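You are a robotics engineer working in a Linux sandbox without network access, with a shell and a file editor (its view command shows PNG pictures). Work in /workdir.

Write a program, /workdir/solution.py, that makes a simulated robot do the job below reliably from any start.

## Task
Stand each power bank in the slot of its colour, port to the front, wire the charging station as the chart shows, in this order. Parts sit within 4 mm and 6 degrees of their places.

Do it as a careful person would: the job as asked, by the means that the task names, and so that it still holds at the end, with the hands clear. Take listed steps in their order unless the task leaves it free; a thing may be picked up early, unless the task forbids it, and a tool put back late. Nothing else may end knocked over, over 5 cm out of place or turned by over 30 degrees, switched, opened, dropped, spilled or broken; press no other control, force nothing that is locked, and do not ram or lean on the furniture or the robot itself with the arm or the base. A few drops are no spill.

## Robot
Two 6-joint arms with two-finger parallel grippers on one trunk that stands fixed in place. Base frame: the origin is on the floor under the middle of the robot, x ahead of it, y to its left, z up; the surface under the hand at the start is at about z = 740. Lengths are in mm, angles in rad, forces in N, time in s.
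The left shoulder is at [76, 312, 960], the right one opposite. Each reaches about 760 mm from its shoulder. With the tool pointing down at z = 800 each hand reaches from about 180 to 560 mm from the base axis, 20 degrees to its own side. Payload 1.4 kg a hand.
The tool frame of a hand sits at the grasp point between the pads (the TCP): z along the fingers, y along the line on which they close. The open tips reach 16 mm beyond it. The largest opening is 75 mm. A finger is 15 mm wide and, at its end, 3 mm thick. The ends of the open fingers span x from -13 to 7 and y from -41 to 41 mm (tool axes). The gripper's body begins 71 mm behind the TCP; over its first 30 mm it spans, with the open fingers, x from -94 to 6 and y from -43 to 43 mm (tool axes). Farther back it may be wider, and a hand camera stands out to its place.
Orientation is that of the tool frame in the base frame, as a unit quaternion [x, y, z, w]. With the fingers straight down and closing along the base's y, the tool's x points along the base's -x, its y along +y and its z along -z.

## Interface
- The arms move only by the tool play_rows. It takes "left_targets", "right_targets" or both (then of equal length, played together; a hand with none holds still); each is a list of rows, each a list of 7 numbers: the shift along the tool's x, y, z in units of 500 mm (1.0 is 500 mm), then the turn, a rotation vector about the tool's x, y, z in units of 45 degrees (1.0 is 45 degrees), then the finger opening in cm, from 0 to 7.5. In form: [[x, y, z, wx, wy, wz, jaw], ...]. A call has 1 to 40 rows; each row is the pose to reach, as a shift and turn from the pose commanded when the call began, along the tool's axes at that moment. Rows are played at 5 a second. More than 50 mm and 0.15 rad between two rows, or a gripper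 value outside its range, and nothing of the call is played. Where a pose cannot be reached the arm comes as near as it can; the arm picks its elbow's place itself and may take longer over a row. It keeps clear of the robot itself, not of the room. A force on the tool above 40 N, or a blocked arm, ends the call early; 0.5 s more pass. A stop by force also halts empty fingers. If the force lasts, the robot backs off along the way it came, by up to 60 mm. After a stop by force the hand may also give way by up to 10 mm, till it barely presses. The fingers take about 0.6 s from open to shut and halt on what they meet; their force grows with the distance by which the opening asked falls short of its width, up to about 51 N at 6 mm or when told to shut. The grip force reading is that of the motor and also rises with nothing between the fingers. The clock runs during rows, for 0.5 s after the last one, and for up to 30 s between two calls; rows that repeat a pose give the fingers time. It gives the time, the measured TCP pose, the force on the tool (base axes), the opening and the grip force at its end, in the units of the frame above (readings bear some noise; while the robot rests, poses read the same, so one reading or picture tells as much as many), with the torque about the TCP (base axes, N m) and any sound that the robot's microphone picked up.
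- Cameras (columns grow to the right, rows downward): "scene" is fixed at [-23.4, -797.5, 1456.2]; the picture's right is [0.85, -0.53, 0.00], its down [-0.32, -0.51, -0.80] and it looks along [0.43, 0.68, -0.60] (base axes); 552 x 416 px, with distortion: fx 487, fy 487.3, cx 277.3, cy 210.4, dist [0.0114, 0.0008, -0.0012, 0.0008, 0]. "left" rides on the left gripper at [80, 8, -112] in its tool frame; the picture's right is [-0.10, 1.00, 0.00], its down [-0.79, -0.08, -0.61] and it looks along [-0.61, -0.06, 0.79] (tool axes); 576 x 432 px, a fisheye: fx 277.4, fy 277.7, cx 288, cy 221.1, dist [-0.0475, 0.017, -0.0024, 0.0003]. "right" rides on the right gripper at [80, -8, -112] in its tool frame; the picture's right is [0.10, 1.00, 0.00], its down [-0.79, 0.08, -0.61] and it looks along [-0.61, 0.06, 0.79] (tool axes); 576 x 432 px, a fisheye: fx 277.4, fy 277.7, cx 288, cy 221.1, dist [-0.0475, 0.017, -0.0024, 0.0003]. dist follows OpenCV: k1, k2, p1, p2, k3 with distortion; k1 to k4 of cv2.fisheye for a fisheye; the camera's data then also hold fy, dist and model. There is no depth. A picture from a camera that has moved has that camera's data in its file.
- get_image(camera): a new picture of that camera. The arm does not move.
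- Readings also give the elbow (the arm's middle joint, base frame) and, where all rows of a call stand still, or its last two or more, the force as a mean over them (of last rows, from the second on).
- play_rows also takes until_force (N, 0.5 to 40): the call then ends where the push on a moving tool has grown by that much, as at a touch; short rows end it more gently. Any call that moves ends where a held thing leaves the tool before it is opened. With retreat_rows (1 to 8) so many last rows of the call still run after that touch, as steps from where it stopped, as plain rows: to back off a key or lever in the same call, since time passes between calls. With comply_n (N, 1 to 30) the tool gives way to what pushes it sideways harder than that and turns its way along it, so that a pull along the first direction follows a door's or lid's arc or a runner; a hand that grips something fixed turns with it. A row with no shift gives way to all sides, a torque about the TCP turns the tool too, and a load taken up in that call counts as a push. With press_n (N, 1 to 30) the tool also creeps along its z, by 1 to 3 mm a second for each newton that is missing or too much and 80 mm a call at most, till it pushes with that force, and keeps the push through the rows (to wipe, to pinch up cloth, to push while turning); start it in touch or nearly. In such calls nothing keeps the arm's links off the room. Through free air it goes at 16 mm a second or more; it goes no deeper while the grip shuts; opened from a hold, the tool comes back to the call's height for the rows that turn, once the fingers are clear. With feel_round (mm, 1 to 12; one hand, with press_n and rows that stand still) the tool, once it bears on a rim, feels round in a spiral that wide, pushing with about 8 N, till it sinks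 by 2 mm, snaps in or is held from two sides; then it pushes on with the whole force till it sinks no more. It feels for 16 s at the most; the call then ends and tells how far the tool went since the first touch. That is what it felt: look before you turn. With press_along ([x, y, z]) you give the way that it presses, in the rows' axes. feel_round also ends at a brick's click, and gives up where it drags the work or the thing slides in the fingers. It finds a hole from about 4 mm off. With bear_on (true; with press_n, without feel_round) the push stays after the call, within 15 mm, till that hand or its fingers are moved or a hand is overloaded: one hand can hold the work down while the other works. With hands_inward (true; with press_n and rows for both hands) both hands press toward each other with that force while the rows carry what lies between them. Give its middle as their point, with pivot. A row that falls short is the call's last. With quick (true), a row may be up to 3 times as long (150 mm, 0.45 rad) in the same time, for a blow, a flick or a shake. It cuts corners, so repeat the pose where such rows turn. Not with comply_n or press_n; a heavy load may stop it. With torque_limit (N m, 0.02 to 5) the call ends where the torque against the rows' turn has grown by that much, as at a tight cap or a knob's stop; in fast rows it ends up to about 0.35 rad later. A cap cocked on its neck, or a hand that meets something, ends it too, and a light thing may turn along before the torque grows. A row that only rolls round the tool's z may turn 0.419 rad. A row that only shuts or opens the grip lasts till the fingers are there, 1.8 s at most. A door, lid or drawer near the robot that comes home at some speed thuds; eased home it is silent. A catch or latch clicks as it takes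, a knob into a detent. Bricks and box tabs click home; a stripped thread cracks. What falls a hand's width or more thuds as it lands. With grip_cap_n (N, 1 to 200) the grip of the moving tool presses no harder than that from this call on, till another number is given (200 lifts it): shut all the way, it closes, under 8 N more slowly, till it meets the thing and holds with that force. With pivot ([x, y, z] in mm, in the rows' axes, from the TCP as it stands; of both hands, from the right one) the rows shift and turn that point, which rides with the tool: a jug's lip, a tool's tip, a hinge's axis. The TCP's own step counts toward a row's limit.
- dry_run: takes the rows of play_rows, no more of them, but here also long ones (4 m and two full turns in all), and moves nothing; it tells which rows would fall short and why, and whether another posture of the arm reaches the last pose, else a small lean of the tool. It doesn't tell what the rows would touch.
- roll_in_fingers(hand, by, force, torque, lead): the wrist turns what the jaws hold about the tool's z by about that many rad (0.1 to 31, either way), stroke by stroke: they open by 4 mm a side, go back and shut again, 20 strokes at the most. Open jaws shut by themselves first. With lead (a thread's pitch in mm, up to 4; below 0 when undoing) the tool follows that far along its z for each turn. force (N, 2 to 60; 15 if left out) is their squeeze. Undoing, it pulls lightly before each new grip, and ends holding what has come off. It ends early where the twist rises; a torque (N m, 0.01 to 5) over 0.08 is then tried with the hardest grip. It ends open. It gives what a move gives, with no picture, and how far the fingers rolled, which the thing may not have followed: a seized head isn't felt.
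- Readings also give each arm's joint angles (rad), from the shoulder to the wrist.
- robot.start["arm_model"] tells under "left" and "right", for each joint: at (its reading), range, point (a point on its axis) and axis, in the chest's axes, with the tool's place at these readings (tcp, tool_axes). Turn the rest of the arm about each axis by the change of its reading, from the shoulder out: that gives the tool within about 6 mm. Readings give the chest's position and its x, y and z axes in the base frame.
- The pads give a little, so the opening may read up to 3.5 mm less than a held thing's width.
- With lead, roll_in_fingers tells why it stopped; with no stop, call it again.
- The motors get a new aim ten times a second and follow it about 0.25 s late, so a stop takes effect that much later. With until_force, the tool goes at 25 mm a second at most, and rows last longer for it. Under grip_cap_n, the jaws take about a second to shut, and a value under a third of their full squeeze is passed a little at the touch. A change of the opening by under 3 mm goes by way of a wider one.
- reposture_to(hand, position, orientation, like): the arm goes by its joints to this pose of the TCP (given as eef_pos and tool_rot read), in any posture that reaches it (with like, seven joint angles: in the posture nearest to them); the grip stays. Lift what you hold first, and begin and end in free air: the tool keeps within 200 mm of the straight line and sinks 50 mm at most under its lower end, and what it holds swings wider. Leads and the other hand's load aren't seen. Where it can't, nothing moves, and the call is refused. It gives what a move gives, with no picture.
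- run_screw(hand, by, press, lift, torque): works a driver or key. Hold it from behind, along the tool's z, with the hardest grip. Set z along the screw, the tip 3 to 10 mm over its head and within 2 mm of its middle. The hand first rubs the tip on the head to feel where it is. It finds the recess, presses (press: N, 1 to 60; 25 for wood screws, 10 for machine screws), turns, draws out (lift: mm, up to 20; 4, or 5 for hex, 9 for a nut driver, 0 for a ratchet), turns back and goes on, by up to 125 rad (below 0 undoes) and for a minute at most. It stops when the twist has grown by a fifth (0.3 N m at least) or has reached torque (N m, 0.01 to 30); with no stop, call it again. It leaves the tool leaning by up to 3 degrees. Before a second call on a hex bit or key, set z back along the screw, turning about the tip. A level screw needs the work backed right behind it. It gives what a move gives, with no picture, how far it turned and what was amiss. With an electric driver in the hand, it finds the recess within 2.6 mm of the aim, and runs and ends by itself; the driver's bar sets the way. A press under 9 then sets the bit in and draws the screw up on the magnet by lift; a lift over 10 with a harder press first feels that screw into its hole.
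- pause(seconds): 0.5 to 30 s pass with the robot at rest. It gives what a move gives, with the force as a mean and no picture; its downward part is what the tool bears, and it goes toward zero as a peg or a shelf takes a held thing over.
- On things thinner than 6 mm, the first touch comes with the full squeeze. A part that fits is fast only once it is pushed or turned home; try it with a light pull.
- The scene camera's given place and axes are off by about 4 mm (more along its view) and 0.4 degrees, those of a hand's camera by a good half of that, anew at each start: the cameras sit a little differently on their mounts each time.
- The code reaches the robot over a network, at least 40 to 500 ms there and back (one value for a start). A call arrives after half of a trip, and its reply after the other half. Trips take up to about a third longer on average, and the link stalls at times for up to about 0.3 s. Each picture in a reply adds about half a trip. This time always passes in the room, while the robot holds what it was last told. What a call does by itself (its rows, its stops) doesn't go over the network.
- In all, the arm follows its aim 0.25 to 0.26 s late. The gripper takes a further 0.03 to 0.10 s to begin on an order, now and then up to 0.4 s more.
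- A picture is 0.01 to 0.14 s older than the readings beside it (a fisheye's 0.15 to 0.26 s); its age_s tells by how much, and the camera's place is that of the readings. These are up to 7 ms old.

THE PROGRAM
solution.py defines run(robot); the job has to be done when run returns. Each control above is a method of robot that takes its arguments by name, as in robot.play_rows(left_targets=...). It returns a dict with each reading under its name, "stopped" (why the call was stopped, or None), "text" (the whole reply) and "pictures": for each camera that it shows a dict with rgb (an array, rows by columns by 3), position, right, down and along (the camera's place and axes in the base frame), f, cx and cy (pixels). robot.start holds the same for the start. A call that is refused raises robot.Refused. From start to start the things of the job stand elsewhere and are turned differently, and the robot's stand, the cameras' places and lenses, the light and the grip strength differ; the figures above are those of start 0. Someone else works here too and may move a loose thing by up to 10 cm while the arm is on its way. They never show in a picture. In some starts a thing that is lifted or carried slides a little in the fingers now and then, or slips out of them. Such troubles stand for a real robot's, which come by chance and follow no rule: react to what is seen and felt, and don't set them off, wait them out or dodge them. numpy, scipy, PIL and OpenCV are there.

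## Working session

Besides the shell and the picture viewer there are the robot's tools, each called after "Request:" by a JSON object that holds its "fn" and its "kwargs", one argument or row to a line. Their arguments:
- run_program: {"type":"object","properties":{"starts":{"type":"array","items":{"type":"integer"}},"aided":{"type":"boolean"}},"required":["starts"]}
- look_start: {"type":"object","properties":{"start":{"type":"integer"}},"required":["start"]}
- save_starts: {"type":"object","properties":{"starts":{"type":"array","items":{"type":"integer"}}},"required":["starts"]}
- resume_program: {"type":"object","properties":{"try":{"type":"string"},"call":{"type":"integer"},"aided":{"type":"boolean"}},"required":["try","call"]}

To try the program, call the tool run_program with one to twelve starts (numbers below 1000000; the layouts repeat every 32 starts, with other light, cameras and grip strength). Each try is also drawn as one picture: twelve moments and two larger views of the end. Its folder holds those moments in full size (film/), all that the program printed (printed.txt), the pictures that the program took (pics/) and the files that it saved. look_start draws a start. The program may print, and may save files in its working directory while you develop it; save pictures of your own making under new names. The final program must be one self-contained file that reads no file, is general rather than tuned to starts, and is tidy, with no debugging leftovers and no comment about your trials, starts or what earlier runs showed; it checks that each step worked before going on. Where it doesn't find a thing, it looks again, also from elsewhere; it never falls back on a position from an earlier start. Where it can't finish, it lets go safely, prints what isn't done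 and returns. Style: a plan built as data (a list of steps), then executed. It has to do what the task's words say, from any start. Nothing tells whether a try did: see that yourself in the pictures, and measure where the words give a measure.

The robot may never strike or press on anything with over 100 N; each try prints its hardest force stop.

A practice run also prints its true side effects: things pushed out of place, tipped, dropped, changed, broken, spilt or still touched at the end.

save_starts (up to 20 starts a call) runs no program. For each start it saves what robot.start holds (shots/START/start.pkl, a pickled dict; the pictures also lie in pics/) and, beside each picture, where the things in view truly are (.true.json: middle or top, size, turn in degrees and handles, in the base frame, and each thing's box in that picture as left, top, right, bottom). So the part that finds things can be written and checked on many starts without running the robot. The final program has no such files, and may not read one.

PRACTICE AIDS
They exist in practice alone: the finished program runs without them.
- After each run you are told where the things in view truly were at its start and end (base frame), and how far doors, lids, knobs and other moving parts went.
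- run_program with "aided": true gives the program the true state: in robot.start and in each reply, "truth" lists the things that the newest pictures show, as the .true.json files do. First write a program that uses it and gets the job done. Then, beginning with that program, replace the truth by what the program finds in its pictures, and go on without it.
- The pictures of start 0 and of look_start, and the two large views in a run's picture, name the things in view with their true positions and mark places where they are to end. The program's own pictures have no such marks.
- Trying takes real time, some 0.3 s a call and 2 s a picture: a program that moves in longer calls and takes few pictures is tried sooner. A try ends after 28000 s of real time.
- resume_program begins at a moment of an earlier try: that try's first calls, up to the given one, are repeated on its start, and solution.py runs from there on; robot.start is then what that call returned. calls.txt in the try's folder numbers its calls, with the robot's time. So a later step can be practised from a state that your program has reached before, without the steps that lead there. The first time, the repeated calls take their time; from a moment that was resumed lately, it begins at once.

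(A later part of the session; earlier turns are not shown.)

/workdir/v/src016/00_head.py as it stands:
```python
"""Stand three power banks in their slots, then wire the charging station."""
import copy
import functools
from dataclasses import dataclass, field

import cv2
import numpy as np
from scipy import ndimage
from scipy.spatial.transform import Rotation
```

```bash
        for distance, height in [(0, HANGING)] + LAYING:
            for part in (1, 0.85, 0.7, 0.55, 0.4, 0):
                axes = rz(part * turn) @ tool[:3, :3]
                q = leant(arm, pose(landing + distance * along + height * UP - axes @ arm.hold[:3, 3], axes))
                if q is not None and room.clearance(arm.tool_at(q), balls) > 12 \
                        and over_table(arm.tool_at(q), balls) > 15:
                    postures.append(q)
                    break
        if len(postures) < 3:
            raise Trouble(f"no room to lay out the lead of the {plug}")
        self.move(arm, postures[0], height=HANGING + 30, rest=5)
        arm.follow(swing(postures, 25), rest=0)
        self.tangled.discard(plug.ink)
        return landing

    # ---- setting down

    def resting_place(self, arm):
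        """The tool's pose for setting the held thing down where it can be gripped better."""
        thing, room, balls, now = arm.held, self.room(), self.balls(arm), arm.tool @ arm.hold
        anchor = None if thing.is_bank or not self.partner(thing).placed else self.partner(thing).pose
        half = thing.size / 2 + (10, 14, 0)
        footprint = grid(np.arange(-half[0], half[0] + 1, 4), np.arange(-half[1], half[1] + 1, 4), [0])
        flat = abs(arm.hold[1, 1]) > 0.7
        hold = arm.hold if thing.is_bank or arm.hold[2, 2] < 0 or not flat else arm.hold @ pose(axes=rx(np.pi))
        places, needed = RESTING_PLACES, self.turn_home(thing, thing.pose)
        left = needed - wrap(places[:, 2] + heading(self.station) - heading(thing.pose))
        costs = np.linalg.norm(places[:, :2] - self.local(self.home(thing)[:3, 3])[:2] + (110, 0), axis=1) / 4 \
            + np.linalg.norm(places[:, :2] - self.local(now[:3, 3])[:2], axis=1) / 8 \
            + np.abs(wrap(left) if anchor is None else left) / DEG / 2
        best = np.inf, None
        for i in np.argsort(costs):
            if costs[i] > best[0]:
                break
            T = self.station @ pose((*places[i, :2], thing.size[2] / 2), rz(places[i, 2]))
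            if anchor is not None and apart(T @ pose((-30, 0, 0)), anchor @ pose((-30, 0, 0))) > 0.9 * LEAD_SPAN:
                continue
            tool = T @ inv(hold)
            if not flat:
                tools = [lifted(T, 12) @ pose(axes=rx(roll * DEG)) @ inv(hold) for roll in (-40, 40, -140, 140)]
                tool = min(tools, key=lambda one: one[2, 2])
            if arm.joints_for(tool, 2 * DEG) is None:
                continue
            cost = costs[i] + (0 if self.is_bare(apply(T, footprint)) else 1000 if thing.is_bank else 150)
            turned = tool_yaw(tool) - tool_yaw(arm.tool)
            if cost > best[0] or (anchor is not None and abs(self.turn_home(thing, T) + turned - needed) > np.pi):
                continue
            tool = lifted(tool, max(0.0, -over_table(tool, balls)))
            if arm.joints_for(hover(tool)) is None or room.clearance(tool, balls) < 12:
                continue
            if not thing.is_bank and anchor is None and self.trailing(arm, T[:3, 3]) is None:
                cost += 200
            cost += 0 if cost > best[0] or self.choose_grip(thing, T, 0.6)[1] is not None else 60
            best = min(best, (cost, tool), key=lambda pair: pair[0])
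        if best[0] > 1000:
            raise Trouble(f"no room to set the {thing} down")
        return best[1]

    def set_down(self, arm):
        thing, tool, hold = arm.held, self.resting_place(arm), arm.hold
        if thing.is_bank:
            self.go(arm, lifted(tool, 12))
            self.see_held(arm, self.look(arm))
            if arm.joints_for(tool @ hold @ inv(arm.hold)) is not None:
                tool = tool @ hold @ inv(arm.hold)
        else:
            if not self.partner(thing).placed:
                end = self.trailing(arm, (tool @ hold)[:3, 3])
                self.lose(self.partner(thing), tool[:3, 3] if end is None else end)
            self.go(arm, lifted(tool, 25))
        arm.slide(lifted(tool, -2), 4, free=False)
        self.release(arm, hover(tool))

    def release(self, arm, away):
        """Lets go where the hand is, and withdraws."""
        thing = arm.held
        thing.pose = arm.tool @ arm.hold
        arm.play([arm.joints], 1)
        arm.held = None
        arm.grip(arm.opening + 13, 1)
        arm.slide(away, 7, free=False, rest=0)


E
cat > src/90_skills.py <<'E'
# ---------------------------------------------------------------- standing banks and pushing plugs home

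NOSE_DOWN = 5 * DEG             # a bank that is tilted so clears the lip of its slot
PLUG_PLAY = {"large": (1.0, 0.85), "small": (1.0, 0.8), "round": (0.65, 0.65)}      # in the port: across, up


class Worker(Handler):
    """Stands banks in their slots, pushes plugs into ports, and checks both."""

    # ---- banks

    def stand(self, bank):
        """Stands a bank in its slot: between the walls, back to the end, then down."""
        arm = self.fetch([bank])

        def tool_at(*place):
            return self.slot(bank) @ pose(place, ry(-NOSE_DOWN)) @ inv(arm.hold)

        def height():
            return apply(inv(self.slot(bank)), apply(arm.tool, arm.hold[:3, 3]))[2]

        self.go(arm, tool_at(-6, 0, 42))
        self.see_held(arm, self.look(arm))
        for across in (0, 0, 1.5, -1.5, 0, 3, -3, 1, -1):
            arm.stroke(tool_at(-6, across, 26), -UP, 16, 11)
            if height() < 21:
                break
        else:
            raise Trouble(f"the {bank} doesn't go into its slot")
        for back in (3, 5, 7):
            arm.slide(tool_at(back, 0, 15), 3, free=False, rest=1)
            arm.slide(tool_at(back - 1, 0, 0), 3, free=False)
            if height() < 7:
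                break
        self.release(arm, lifted(arm.tool, 45))
        if not self.check_bank(arm, bank):
            raise Trouble(f"the {bank} doesn't stand right")

    def check_bank(self, arm, bank):
        """Checks by its port that a bank is down in its slot, the right way round."""
        for yaw in (0, 20, -20):
            port = apply(self.slot(bank), BANK_PORT)
            self.go(arm, viewpoint(port, heading(self.station) + yaw * DEG, 35 * DEG, 215), jaw=WIDE_OPEN)
            if self.see_port(self.look(arm), bank):
                bank.placed = True
                return True
        bank.placed = bank.port_seen = False
        return False

    def see_port(self, view, bank):
        """Tells if a bank's port is where it belongs, and measures how far to the side it is."""
        plainness, across, up = spot_port(view, bank.ink, self.slot(bank)) or (0, 0, 0)
        seen = plainness > 1.5 * PLAIN_PORT and abs(across) < 3.5 and abs(up) < 4
        if seen:
            bank.pose = self.slot(bank) @ pose((0, across, 0))
        return seen

    # ---- plugs

    def connect(self, plugs, port):
        """Pushes one of these plugs home in the port."""
        for plug in plugs:
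            plug.port = port
        arm = self.fetch(plugs)
        plug = arm.held
        self.push_in(arm)
        self.release(arm, shifted(lifted(arm.tool, 32), -16 * self.station[:3, 0]))
        plug.placed, plug.pose = True, self.home(plug)

    def push_in(self, arm):
        """Feels for the port with light touches, and pushes the held plug home."""
        plug = arm.held
        tip = PLUGS[plug.kind][1][0]

        def tool_at(depth, across=0.0, up=0.0):
            tool = self.tool_at_home(arm, plug, arm.hold)
            if tool is None:
                raise Trouble(f"the {plug} has slid in the fingers")
            return shifted(tool, self.mouth(plug.port)[:3, :3] @ [depth - tip, across, up])

        def place():
            return apply(inv(self.mouth(plug.port)), apply(arm.tool @ arm.hold, [plug.size[0] / 2 + tip, 0, 0]))

        room, balls = self.room(), self.balls(arm)
        far = next((depth for depth in (-105, -90, -75) if arm.joints_for(tool_at(depth, 0, 12), DEG) is not None
                    and room.clearance(tool_at(depth, 0, 12), balls) > 8), -60)
        spots = grid(np.arange(-4, 4.1, 0.25), np.arange(-5, 5.1, 0.25))
        nearness = np.exp(-0.5 * ((spots[:, None] - spots) ** 2).sum(2) / 0.9 ** 2)
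        self.carry(arm, tool_at(far, 0, 12))
        for _ in range(3):
            self.see_held(arm, self.look(arm))
            arm.slide(tool_at(-22), 9, rest=3)
            view = self.look(arm)
            if plug.port.startswith("hub") or plug.port == "dock":
                self.see_held(arm, view)
            chance = (1 + ((spots / [0.8, 1.2]) ** 2).sum(1) / 4) ** -3.0
            drift = np.zeros(2)
            self.link.heard("snap")
            for _ in range(8):
                aim = spots[(nearness @ chance).argmax()]
                arm.stroke(tool_at(0, *(aim - drift)), self.mouth(plug.port)[:3, 0], 18, 5)
                depth, *touch = place()
                if self.drive_home(arm, place):
                    return
                if not -6 < depth < tip - 1:
                    break
                drift += 0.3 * (touch - aim)
                chance *= 1 - 0.85 * np.exp(-(((spots - touch) / PLUG_PLAY[plug.kind]) ** 2).sum(1) ** 2)
            arm.slide(tool_at(-20), 5, rest=0, free=False)
            arm.slide(tool_at(far, 0, 12), rest=3)
        raise Trouble(f"the {plug} doesn't find its port")

    def drive_home(self, arm, place):
        """Shoves a plug that has met something, the harder the more surely it has entered."""
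        mouth = self.mouth(arm.held.port)
        for force in (20, 26, 32):
            if self.link.heard("snap"):
                return True
            if place()[0] < (-6 if force == 20 else 2.5):
                return False
            arm.shove(force * mouth[:3, 0], mouth[:3, 3])
        return self.link.heard("snap")

    def see_seated(self, view, plug):
        """Tells if the view shows the plug fully home in its port."""
        seat = self.home(plug)
        fit = view.fit(plug.shape, seat, spread((3, 0.7, 0.5), (1, 1, 1)), (5, 3, 2, 2))
        return fit.share > 0.6 and fit.found > 12 and offset(seat, fit.pose)[0] > -2.5

    def check_plugs(self):
        """Looks at all plugs that were pushed home."""
        plugs = [thing for thing in self.standing() if not thing.is_bank]
        for y in (200, 20, -200):
            view = self.look_at(apply(self.station, (-20, y, PORT_HEIGHT)), 230, 0, plugs, steep=True)
            for plug in plugs:
                if view is not None and abs(self.port_y(plug.port) - y) < 120:
                    self.see_seated(view, plug)

    # ---- after trouble

    def recover(self):
        """Leaves the hands empty and clear of the table."""
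        for arm in self.arms.values():
            thing = arm.held
            if thing is not None:
                with contextlib.suppress(Trouble):
                    arm.grip(0, 2)
            if thing is not None and arm.opening > thing.size.min() - 4:
                try:
                    away = 45 * UP if thing.is_bank else -30 * self.station[:3, 0]
                    if self.room().clearance(arm.tool, self.balls(arm)) < 10:
                        arm.slide(shifted(arm.tool, away), 6, free=False)
                    thing.pose = arm.tool @ arm.hold
                    self.set_down(arm)
                except Trouble as trouble:
                    print(f"The {thing} is let go where it is: {trouble}.")
            if arm.held is not None:
                self.lose(thing, arm.tool[:3, 3])
                if not thing.is_bank:
                    self.tangled.add(thing.ink)
                arm.held = None
                with contextlib.suppress(Trouble):
                    arm.grip(arm.opening + 15, 1)


E
cat > src/99_plan.py <<'E'
# ---------------------------------------------------------------- the job

@dataclass
class Stand:
    """Stand the bank of this colour in its slot."""
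    ink: str

    def is_done(self, worker):
        return worker.banks[self.ink].placed

    def do(self, worker):
        worker.stand(worker.banks[self.ink])


@dataclass
class Connect:
    """Push a plug of this colour and kind home in a port."""
    ink: str
    kind: str
    port: str

    def is_done(self, worker):
        return any(plug.placed and plug.port == self.port for plug in worker.leads[self.ink])

    def do(self, worker):
        worker.connect([plug for plug in worker.leads[self.ink] if plug.kind == self.kind and not plug.placed],
                       self.port)


# A lead's first plug is that for the farther port, so that the other trails to the side of its own.
PLAN = [Stand("blue"), Stand("red"), Stand("green"),
        Connect("red", "large", "hub 1"), Connect("red", "small", "red bank"),
        Connect("green", "small", "green bank"), Connect("green", "large", "hub 2"),
        Connect("blue", "large", "hub 3"), Connect("blue", "small", "blue bank"),
        Connect("yellow", "large", "hub DOCK"), Connect("yellow", "small", "dock"),
        Connect("dark", "round", "hub IN"), Connect("dark", "round", "supply")]
TRIES = 3


def carry_out(worker, step):
    for _ in range(TRIES):
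        if step.is_done(worker):
            return
        try:
            step.do(worker)
        except Trouble as trouble:
            print(f"Trouble: {trouble}.")
            worker.recover()


def run(robot):
    worker = Worker(robot)
    worker.survey()
    for step in PLAN:
        carry_out(worker, step)
    worker.check_plugs()
    for arm in worker.arms.values():
        worker.move(arm, PARKED[arm.hand])
    for thing in worker.things():
        if not thing.placed:
            print(f"Not done: the {thing} is not in its place.")
E
python3 - <<'E'
import sys; sys.path.insert(0,'/workdir/dev')
from ed import *
sub('70','def swing(postures):','def swing(postures, step=40):')
sub('70','* LEVERS) / 40, np.abs(b - a).max() / 0.12)','* LEVERS), 330 * np.abs(b - a).max()) / step')
s=open('dev/rec.py').read(); a=s.index("_wrap(View,'fit'"); b=s.index("_run=run")
s=s[:a]+'''_wrap(View,'fit',after=_fit)
def _look(s,v,arm):
    _pk.dump((_S['n'],dict(camera=v.camera,tool=arm.tool,W=s.station,opening=arm.opening,hold=arm.hold if arm.held else None,held=arm.held and (arm.held.kind,arm.held.ink,arm.held.port),hand=arm.hand,clear=np.packbits(v.picture.clear),st=v.station is not None)),_S['views']); _S['views'].flush()
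_wrap(Worker,'look',after=_look)
def L(s,T): return show(inv(s.station)@T) if T is not None else 'None'
_wrap(Worker,'survey',after=lambda s,r:[log('station',show(s.station),'chart',show(s.chart))]+[log('  ',t,L(s,t.pose),round(t.range) if t.pose is not None else '',t.port_seen or '') for t in s.things()])
_wrap(Worker,'sight_station',after=lambda s,r,arm,v:_S.update(st=r))
_wrap(Worker,'stand',lambda s,b:log('=== stand',b)); _wrap(Worker,'connect',lambda s,p,port:log('=== connect',p[0],port))
_wrap(Worker,'look_from',after=lambda s,r,poses,p,*a,**k:log('look',s.local(p).round()[:2],s.active.hand if r else 'NO VIEW','st',_S.get('st')))
_wrap(Worker,'look_for_port',after=lambda s,r,b:log('look_for_port',b.port_seen,L(s,b.pose),tru(b)))
_wrap(Worker,'find',after=lambda s,r,*a,**k:[log('found',t,L(s,t.pose),round(t.range),'turn',round(s.turn_home(t,t.pose)/DEG),tru(t)) for t in r])
_wrap(Worker,'see_again',after=lambda s,r,v,t:log('see_again',r,L(s,t.pose),_lf(),'st',_S.get('st'),tru(t)))
_wrap(Worker,'close_on',lambda s,arm,t,g:log('close_on',arm.hand,t,showtool(upright(t)[0]@g.tool),'open',round(g.opening),'cost',round(g.cost,1)),lambda s,r,arm,t,*a:log('holding',arm.opening,'hold',show(inv(pose(FINGERTIP,tool_axes(0,0)))@arm.hold)))
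_wrap(Arm,'stroke',after=lambda s,r,goal,way,*a:log('  stroke miss',(apply(s.tool,FINGERTIP)-apply(goal,FINGERTIP)).round(1),'F',s.reading('contact_force')))
_wrap(Arm,'rub',after=lambda s,r,goal,*a:log('  rub miss',(apply(s.tool,FINGERTIP)-apply(goal,FINGERTIP)).round(1),'F',s.reading('contact_force')))
_wrap(Arm,'grip',after=lambda s,r,jaw,*a:jaw==0 and log('  shut',s.opening))
_wrap(Worker,'see_held',lambda s,arm,v:_S.update(hold=arm.hold),lambda s,r,arm,v:log('see_held',r,_lf(),'change',(offset(_S['hold'],arm.hold)*_D).round(1),'open',arm.opening,'st',_S.get('st')))
_wrap(Worker,'resting_place',after=lambda s,r,arm:log('rest',arm.held,L(s,r@arm.hold),showtool(r)))
_wrap(Worker,'way_to_draw',after=lambda s,r,p:log('draw_out',r[0].hand,showtool(pose(axes=r[1])),'step',r[2].round()))
_wrap(Worker,'lay',lambda s,arm,tool:log('lay'))
_wrap(Worker,'lose',lambda s,t,p:log('lose',t,s.local(p).round()[:2]))
_wrap(Worker,'release',lambda s,arm,*a:log('release',arm.held,L(s,arm.tool@arm.hold)))
_wrap(Worker,'see_port',after=lambda s,r,v,b:log('see_port',b,r,np.array(spot_port(v,b.ink,s.slot(b)) or ()),'st',_S.get('st'),tru(b)))
_wrap(Worker,'see_seated',after=lambda s,r,v,p:log('see_seated',p.port,r,_lf(),(offset(s.home(p),_S['fit'].pose)*_D).round(1),'st',_S.get('st'),tru(p)))
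_wrap(Worker,'drive_home',lambda s,arm,place:log('  TOUCH',arm.held.kind,arm.held.port,place()),lambda s,r,arm,place:log('  AFTER',r,place()))
for _n in('take','fetch','push_in','move','draw_out','set_down'): _wrap(Worker,_n)
_wrap(Worker,'recover',lambda s:log('recover'))
'''+s[b:]
s=s.replace("_S['log']=open('log.txt','w')","_S['log']=open('log.txt','w'); _S['views']=open('views.pkl','wb')")
s=s.replace("; w.ports={p:T[i] for p,i in d['ports'].items()}","; w.tangled=d['tangled']; w.last_places={T[i]:p for i,p in d['last_places'].items()}")
s=s.replace("x=min(T,key=lambda x:np.linalg.norm(x['centre']-t.pose[:3,3])); return","x=min(T,key=lambda x:np.linalg.norm(x['centre']-t.pose[:3,3]))\n    if np.linalg.norm(x['centre']-t.pose[:3,3])>45: return '| no truth'\n    return")
open('dev/rec.py','w').write(s)
sub('dev/snap.py',"ports={p:ix(t) for p,t in w.ports.items()}","tangled=w.tangled,last_places={ix(t):p for t,p in w.last_places.items()}")
sub('dev/snap.py',"'trail'","'learnt'")
E
./build.sh dev; python3 -m pyflakes solution.py 2>/dev/null | head; grep -n "def swing" -A8 src/70_ways.py
```

```text
61:def swing(postures, step=40):
62-    """Joint angles from one posture to the next, gentle at the end."""
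63-    path = []
64-    for a, b in zip(postures, postures[1:]):
65-        count = int(max(np.linalg.norm((b - a) * LEVERS), 330 * np.abs(b - a).max()) / step) + 1
66-        path.extend(np.linspace(a, b, count + 1)[1:])
67-    before = path[-2] if len(path) > 1 else postures[0]
68-    return path[:-1] + [before + (path[-1] - before) * part for part in (0.6, 0.9, 1.0)]
69-
```

```bash
cd /workdir && wc -l src/*.py && cat src/00_head.py src/10_geom.py src/50_arm.py
```

```text
   13 src/00_head.py
   98 src/10_geom.py
   84 src/20_picture.py
  172 src/30_shape.py
  142 src/40_things.py
  325 src/50_arm.py
  232 src/60_sight.py
  140 src/70_ways.py
  327 src/80_job.py
  324 src/85_hands.py
  165 src/90_skills.py
   61 src/99_plan.py
 2083 total
"""Stand three power banks in their slots, then wire the charging station."""
import contextlib
import copy
import functools
import re
from dataclasses import dataclass, field

import cv2
import numpy as np
from scipy import ndimage
from scipy.spatial.transform import Rotation


# ---------------------------------------------------------------- geometry

DEG = np.pi / 180
TABLE = 740.0
UP = np.array([0.0, 0.0, 1.0])
FINGERS_DOWN = np.diag([-1.0, 1.0, -1.0])


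def rx(a):
    c, s = np.cos(a), np.sin(a)
    return np.array([[1, 0, 0], [0, c, -s], [0, s, c]])


def ry(a):
    c, s = np.cos(a), np.sin(a)
    return np.array([[c, 0, s], [0, 1, 0], [-s, 0, c]])


def rz(a):
    c, s = np.cos(a), np.sin(a)
    return np.array([[c, -s, 0], [s, c, 0], [0, 0, 1]])


def pose(place=(0, 0, 0), axes=None):
    """A 4 x 4 rigid transform."""
    T = np.eye(4)
    T[:3, 3] = place
    if axes is not None:
        T[:3, :3] = axes
    return T


def shifted(T, step):
    return pose(step) @ T


def lifted(T, height):
    return shifted(T, height * UP)


def inv(T):
    return pose(-T[:3, :3].T @ T[:3, 3], T[:3, :3].T)


def apply(T, points):
    return np.asarray(points, float) @ T[:3, :3].T + T[:3, 3]


def nudge(step):
    """The transform for a step of six numbers: a shift and a rotation vector."""
    return pose(step[:3], cv2.Rodrigues(np.array(step[3:], float))[0])


def offset(A, B):
    """The step, in A's axes, that takes A to B."""
    D = inv(A) @ B
    return np.r_[D[:3, 3], Rotation.from_matrix(D[:3, :3]).as_rotvec()]


def adjoint(T):
    """Carries small steps from the frame T to the frame that T is given in."""
    A = np.zeros((6, 6))
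    A[:3, :3] = A[3:, 3:] = T[:3, :3]
    A[:3, 3:] = np.cross(T[:3, 3], T[:3, :3].T).T
    return A


def spread(shift, degrees):
    """A covariance from standard deviations in mm and in degrees."""
    return np.diag(np.r_[np.broadcast_to(shift, 3), np.broadcast_to(degrees, 3) * DEG] ** 2.0)


def apart(A, B):
    return np.linalg.norm(A[:3, 3] - B[:3, 3])


def heading(T):
    return np.arctan2(T[1, 0], T[0, 0])


def wrap(angle):
    return (angle + np.pi) % (2 * np.pi) - np.pi


def unit(v):
    return v / (np.linalg.norm(v, axis=-1, keepdims=True) + 1e-12)


def grid(*axes):
    """All combinations of the given values, one to a row."""
    return np.stack(np.meshgrid(*axes, indexing="ij"), -1).reshape(-1, len(axes)).astype(float)


def tool_axes(yaw, lean):
    """Fingers down, then leant forward by `lean`, then turned about the vertical."""
    return rz(yaw) @ ry(-lean) @ FINGERS_DOWN


# ---------------------------------------------------------------- the arms

SHOULDERS = {"left": np.array([60.0, 300, 960]), "right": np.array([60.0, -300, 960])}
UPPER_ARM, FOREARM, WRIST, HAND = 264.0, np.array([245.0, 0, 60]), 74.0, np.array([44, 0, 166.3])
FOREARM_LENGTH, FOREARM_BEND = np.linalg.norm(FOREARM), np.arctan2(FOREARM[2], FOREARM[0])
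LOWEST = np.array([-100, -70, 24, -83, -83, -113]) * DEG
HIGHEST = np.array([100, 100, 165, 83, 83, 113]) * DEG
STIFFNESS = np.array([80, 80, 80, 10, 10, 10]) * 1000.0             # N mm a radian
FRICTION = np.array([0.45, 0.47, 0.65, 1.15, 1.1, 0.75]) * DEG      # how far a joint trails its aim
LOAD_FRICTION = np.array([0, 0.135, 0.11, 0.5, 0, 0]) * DEG / 1000  # and how much more for a N mm of load
WIND_UP = np.array([1.0, 1.5, 1.5, 2.0, 2.0, 2.0]) * DEG            # travel that surely breaks it loose
FLEX = np.array([0.3, 0.07, 0.04, 0.04, 0.12, 0.08])                # a link trails its motor by this part
SAG = np.array([0, 0.06, 0.17, 0, 0, 0]) * DEG / 1000               # a link sags this much for a N mm
LEVERS = np.array([450, 450, 380, 260, 180, 50])                    # from each joint to the fingertips


def chain(hand, q):
    """For six joint angles: a point on each axis, the axes, and the tool's pose."""
    turn = rz(q[0])
    shoulder = SHOULDERS[hand] + 20 * turn[:, 0]
    elbow = shoulder + turn @ ry(q[1]) @ (UPPER_ARM * UP)
    wrist = elbow + turn @ ry(q[1] + q[2] - np.pi / 2) @ FOREARM
    pitched = turn @ ry(q[1] + q[2] + q[3] - np.pi)
    swung = pitched @ rx(q[4])
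    swivel = wrist - WRIST * pitched[:, 2]
    axes = swung @ rz(q[5]) @ FINGERS_DOWN
    return (np.array([SHOULDERS[hand], shoulder, elbow, wrist, swivel, swivel]),
            np.array([UP, turn[:, 1], turn[:, 1], turn[:, 1], pitched[:, 0], swung[:, 2]]),
            pose(swivel + axes @ HAND, axes))


def bend(out, up):
    """Shoulder and elbow angles that put the wrist so far out and up, or None."""
    cosine = (out ** 2 + up ** 2 - UPPER_ARM ** 2 - FOREARM_LENGTH ** 2) / (2 * UPPER_ARM * FOREARM_LENGTH)
    if abs(cosine) > 1:
        return None
    elbow = np.arccos(cosine)
    inner = np.arctan2(FOREARM_LENGTH * np.sin(elbow), UPPER_ARM + FOREARM_LENGTH * cosine)
    return np.arctan2(out, up) - inner, elbow + FOREARM_BEND


def joints_of(hand, T):
    """The six joint angles for a pose of the tool, or None."""
    swivel = T[:3, 3] - T[:3, :3] @ HAND - SHOULDERS[hand]
    turn = np.arctan2(swivel[1], swivel[0])
    M = rz(-turn) @ T[:3, :3] @ FINGERS_DOWN
    pitch = np.arctan2(M[0, 2], M[2, 2])
    angles = bend(np.hypot(*swivel[:2]) - 20 + WRIST * np.sin(pitch), swivel[2] + WRIST * np.cos(pitch))
    if angles is None:
        return None
    return np.array([turn, *angles, pitch + np.pi - sum(angles),
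                     np.arcsin(np.clip(-M[1, 2], -1, 1)), np.arctan2(M[1, 0], M[1, 1])])


def twists(hand, q):
    """How the tool moves for a small turn of each joint: one step in the base frame to a column."""
    points, axes, _ = chain(hand, q)
    return np.c_[np.cross(points, axes), axes].T


def loads(hand, q):
    """The torques that the arm's weight puts on its joints."""
    points, axes, tool = chain(hand, q)
    weights = np.array([14, 10, 4.4, 9.8])
    middles = np.r_[(points[1:4] + points[2:5]) / 2, [apply(tool, [-40, 0, -110])]]
    torques = np.zeros(6)
    for j in (1, 2, 3):
        torques[j] = weights[j - 1:] @ (middles[j - 1:] - points[j]) @ [axes[j, 1], -axes[j, 0], 0]
    return torques


class Trouble(Exception):
    """A step went wrong; it may be tried again."""


class Link:
    """The robot, with its latest readings and the sounds that it has heard."""

    def __init__(self, robot):
        self.robot, self.reply, self.sounds, self.arms = robot, robot.start, set(), []

    def call(self, control, **arguments):
        reply = getattr(self.robot, control)(**arguments)
        self.sounds |= set(re.findall("[a-z]+", str(reply.get("heard"))))
        if control != "get_image":
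            self.reply = reply
        return reply

    def heard(self, sound):
        """Tells if this sound has come since it was last asked for."""
        came = sound in self.sounds
        self.sounds.discard(sound)
        return came


class Bearings:
    """A Kalman filter for where the station stands and how far each arm's readings are off.

    Its state: the station's x, y, z and heading; then, for each arm, six joint offsets and a step
    from the reckoned tool frame to the real one.
    """
    FIRST = {"left": 4, "right": 16}

    def __init__(self):
        arm = np.r_[np.full(6, 2.0 * DEG), np.full(3, 1.0), np.full(3, 0.6 * DEG)]
        self.state = np.r_[np.zeros(2), TABLE, np.zeros(25)]
        self.covariance = np.diag(np.r_[30, 30, 1.0, 5 * DEG, arm, arm] ** 2)

    @property
    def station(self):
        return pose(self.state[:3], rz(self.state[3]))

    def joint_offsets(self, hand):
        return self.state[self.FIRST[hand]:][:6]

    def hand_offset(self, hand):
        return nudge(self.state[self.FIRST[hand]:][6:12])

    def loosen(self, hand, travel):
        """The offsets change a little as the joints travel."""
        joints = self.FIRST[hand] + np.arange(6)
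        self.covariance[joints, joints] += (0.04 * DEG) ** 2 + (0.15 * DEG) ** 2 * min(travel, 1.5)

    def slope(self, arm):
        """How the station, as this arm's camera sees it, moves with the state."""
        H, first = np.zeros((6, len(self.state))), self.FIRST[arm.hand]
        back = adjoint(inv(self.station))
        H[:3, :3], H[5, 3] = self.station[:3, :3].T, 1
        H[:, first:first + 6] = -back @ twists(arm.hand, arm.bent(arm.joints))
        H[:, first + 6:first + 12] = -back @ adjoint(arm.tool)
        return H

    def doubt(self, arm):
        H = self.slope(arm)
        return H @ self.covariance @ H.T

    def correct(self, arm, fit):
        """Takes in a fit of the station to a picture of this arm's camera."""
        noise = np.linalg.inv(0.5 * fit.information + np.linalg.inv(spread(40, 10))) + spread(0.1, 0.03)
        before = self.state.copy()
        for _ in range(3):
            H = self.slope(arm)
            miss = offset(inv(arm.camera) @ self.station, fit.pose) + H @ (self.state - before)
            gain = self.covariance @ H.T @ np.linalg.inv(H @ self.covariance @ H.T + noise)
            self.state = before + gain @ miss
        self.covariance = self.covariance - gain @ H @ self.covariance
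        self.covariance = (self.covariance + self.covariance.T) / 2


class Arm:
    """Drives one arm by its joints, with their friction and their offsets made up for."""

    def __init__(self, link, hand, bearings):
        self.link, self.hand, self.bearings = link, hand, bearings
        link.arms.append(self)
        self.aim = self.motors
        self.jaw = min(self.opening, WIDE_OPEN)
        self.learnt = np.zeros((2, 6))                  # more of a lead for each joint, going down and up
        self.mount = None                               # the camera in the tool's frame
        self.held = None                                # the thing in the fingers
        self.hold = None                                # and its pose in the tool's frame

    # ---- what the readings tell

    def reading(self, name):
        return self.link.reply[f"{self.hand}_{name}"]

    @property
    def read_pose(self):
        axes = Rotation.from_quat(self.reading("tool_rot")).as_matrix()
        return pose(self.reading("eef_pos"), axes)

    @property
    def opening(self):
        return self.reading("opening")

    @property
    def motors(self):
        """The joint readings, refined by that of the tool's place, which has more digits."""
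        read, side = self.reading("joint angles"), 1 if self.hand == "right" else -1
        q = np.array([side * read[0], read[1], read[3], read[4], side * (np.pi / 2 - read[5]), -side * read[6]])
        points, axes, tool = chain(self.hand, q)
        J = np.cross(axes, tool[:3, 3] - points).T
        miss = self.reading("eef_pos") - tool[:3, 3]
        return q + J.T @ np.linalg.solve(J @ J.T + 100.0 ** 2 * np.eye(3), miss)

    @property
    def joints(self):
        motors = self.motors
        return motors - FLEX * (self.aim - motors)

    def bent(self, q):
        return q + self.bearings.joint_offsets(self.hand) + SAG * loads(self.hand, q)

    def tool_at(self, q):
        return chain(self.hand, self.bent(q))[2] @ self.bearings.hand_offset(self.hand)

    @property
    def tool(self):
        return self.tool_at(self.joints)

    @property
    def camera(self):
        return self.tool @ self.mount

    def joints_for(self, T, spare=0.0):
        """The joint angles that bring the real tool to T, or None if it is out of reach."""
        q = joints_of(self.hand, T @ inv(self.bearings.hand_offset(self.hand)))
        if q is None:
            return None
        q = q - self.bearings.joint_offsets(self.hand)
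        if (q < LOWEST + spare).any() or (q > HIGHEST - spare).any():
            return None
        return q - SAG * loads(self.hand, q)

    # ---- motion

    def take_aim(self, q):
        """Sets the commanded pose afresh, to that of these joint angles."""
        T, side = chain(self.hand, q)[2], 1 if self.hand == "right" else -1
        like = [side * q[0], q[1], 0, q[2], q[3], np.pi / 2 - side * q[4], -side * q[5]]
        try:
            self.link.call("reposture_to", hand=self.hand, position=T[:3, 3].tolist(),
                           orientation=Rotation.from_matrix(T[:3, :3]).as_quat().tolist(),
                           like=[float(a) for a in like])
            self.aim = np.array(q)
        except self.link.robot.Refused:
            self.aim = self.motors

    def play(self, aims, rest=0, jaw=None):
        """Commands these joint angles, one set to a row, and then rests for so many rows."""
        self.jaw = self.jaw if jaw is None else min(jaw, WIDE_OPEN)
        steps, before = [], self.aim
        for aim in aims:
            step = offset(chain(self.hand, before)[2], chain(self.hand, aim)[2])
            count = int(max(np.linalg.norm(step[:3]) / 42, np.linalg.norm(step[3:]) / 0.13)) + 1
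            steps.extend(np.linspace(before, aim, count + 1)[1:])
            before = aim
        steps += [before] * rest
        start = self.joints
        for first in range(0, len(steps), 40):
            origin, batch = chain(self.hand, self.aim)[2], steps[first:first + 40]
            rows = [(offset(origin, chain(self.hand, q)[2]) / np.repeat([500, np.pi / 4], 3)).tolist()
                    + [float(self.jaw) / 10] for q in batch]
            reply = self.link.call("play_rows", **{self.hand + "_targets": rows})
            self.aim = batch[-1]
            if reply["stopped"] or "short by" in reply["text"]:
                for arm in self.link.arms:              # a stop resets the commanded poses of both
                    arm.take_aim(arm.motors)
                raise Trouble(reply["stopped"] or f"the {self.hand} arm fell short")
        self.bearings.loosen(self.hand, np.abs(self.joints - start).max())

    def lead(self, q, steps):
        """How far the aims must lead the joints at these angles, for them to move the way of `steps`."""
        friction = FRICTION + LOAD_FRICTION * np.abs(loads(self.hand, q))
        return np.where(steps > 0, self.learnt[1] + friction, self.learnt[0] - friction)

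    def aims_along(self, path):
        """Aims that take the joints through these angles: each joint is led by as much as it trails."""
        before, lead, aims = self.joints, self.aim - self.joints, []
        for q in path:
            lead = np.where(np.abs(q - before) * LEVERS > 0.1, self.lead(q, q - before), lead)
            aims.append(q + lead)
            before = q
        return aims

    def follow(self, path, rest=2, jaw=None, free=True):
        """Takes the joints through these angles. In free air it learns how far they trail."""
        steps = np.diff([self.joints, *path], axis=0)[-5:]
        self.play(self.aims_along(path), rest, jaw)
        surprise = self.aim - self.joints - self.lead(self.joints, steps[-1])
        steady = (steps * steps[-1] > 0).all(0) & (np.abs(steps.sum(0)) > WIND_UP) & (np.abs(surprise) < 0.8 * DEG)
        if free and rest:
            self.learnt[(steps[-1] > 0).astype(int), range(6)] += 0.25 * surprise * steady

    def reach(self, T):
        q = self.joints_for(T)
        if q is None:
            raise Trouble(f"out of the {self.hand} arm's reach")
        return q

    def line_to(self, goal, step):
        """The joint angles along a straight line to this pose."""
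        start = self.tool
        whole = offset(start, goal)
        count = int(max(np.linalg.norm(whole[:3]), 250 * np.linalg.norm(whole[3:])) / step) + 1
        return [self.reach(start @ nudge(whole * (i + 1) / count)) for i in range(count)]

    def slide(self, goal, step=10.0, **options):
        self.follow(self.line_to(goal, step), **options)

    def stroke(self, goal, way, run_up, beyond):
        """Backs off, then passes through `goal` along `way` in one stroke, with all joints sliding."""
        there = self.reach(goal)
        travel = there - self.reach(shifted(goal, -run_up * way))
        extra = np.sign(travel) * np.maximum(WIND_UP - np.abs(travel), 0)
        start, back = there - travel - extra, []
        left = run_up - (goal[:3, 3] - self.tool[:3, 3]) @ way
        if left > 8:
            back = [self.reach(shifted(self.tool, -part * left * way)) for part in (0.3, 0.6)]
        lead = self.lead(there, travel)
        parts = np.linspace(0, 1 + beyond / run_up, int((run_up + beyond) / 4) + 2)[1:]
        self.play(self.aims_along(back + [start, start]) +
                  [there + lead - (1 - part) * travel - max(0, 1 - part / 0.6) * extra for part in parts], 2)

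    def pressing(self, force, point):
        """The aim that makes a blocked point of the hand press with this force."""
        points, axes, _ = chain(self.hand, self.bent(self.joints))
        return self.joints + np.cross(axes, point - points) @ force / STIFFNESS

    def shove(self, force, point):
        """A short push with this force, after which the arm goes slack."""
        push = self.pressing(force, point)
        with contextlib.suppress(Trouble):              # a hard push may count as a blocked arm
            self.play([push, push, self.joints], 2)

    def rub(self, goal, force):
        """Slides to a pose while the fingertips press down with this force."""
        extra = self.pressing(-force * UP, apply(self.tool, FINGERTIP)) - self.joints
        self.play([aim + extra for aim in self.aims_along(self.line_to(goal, 7))], 1)

    def grip(self, jaw, rest=0):
        self.play([self.aim], rest, jaw)
```

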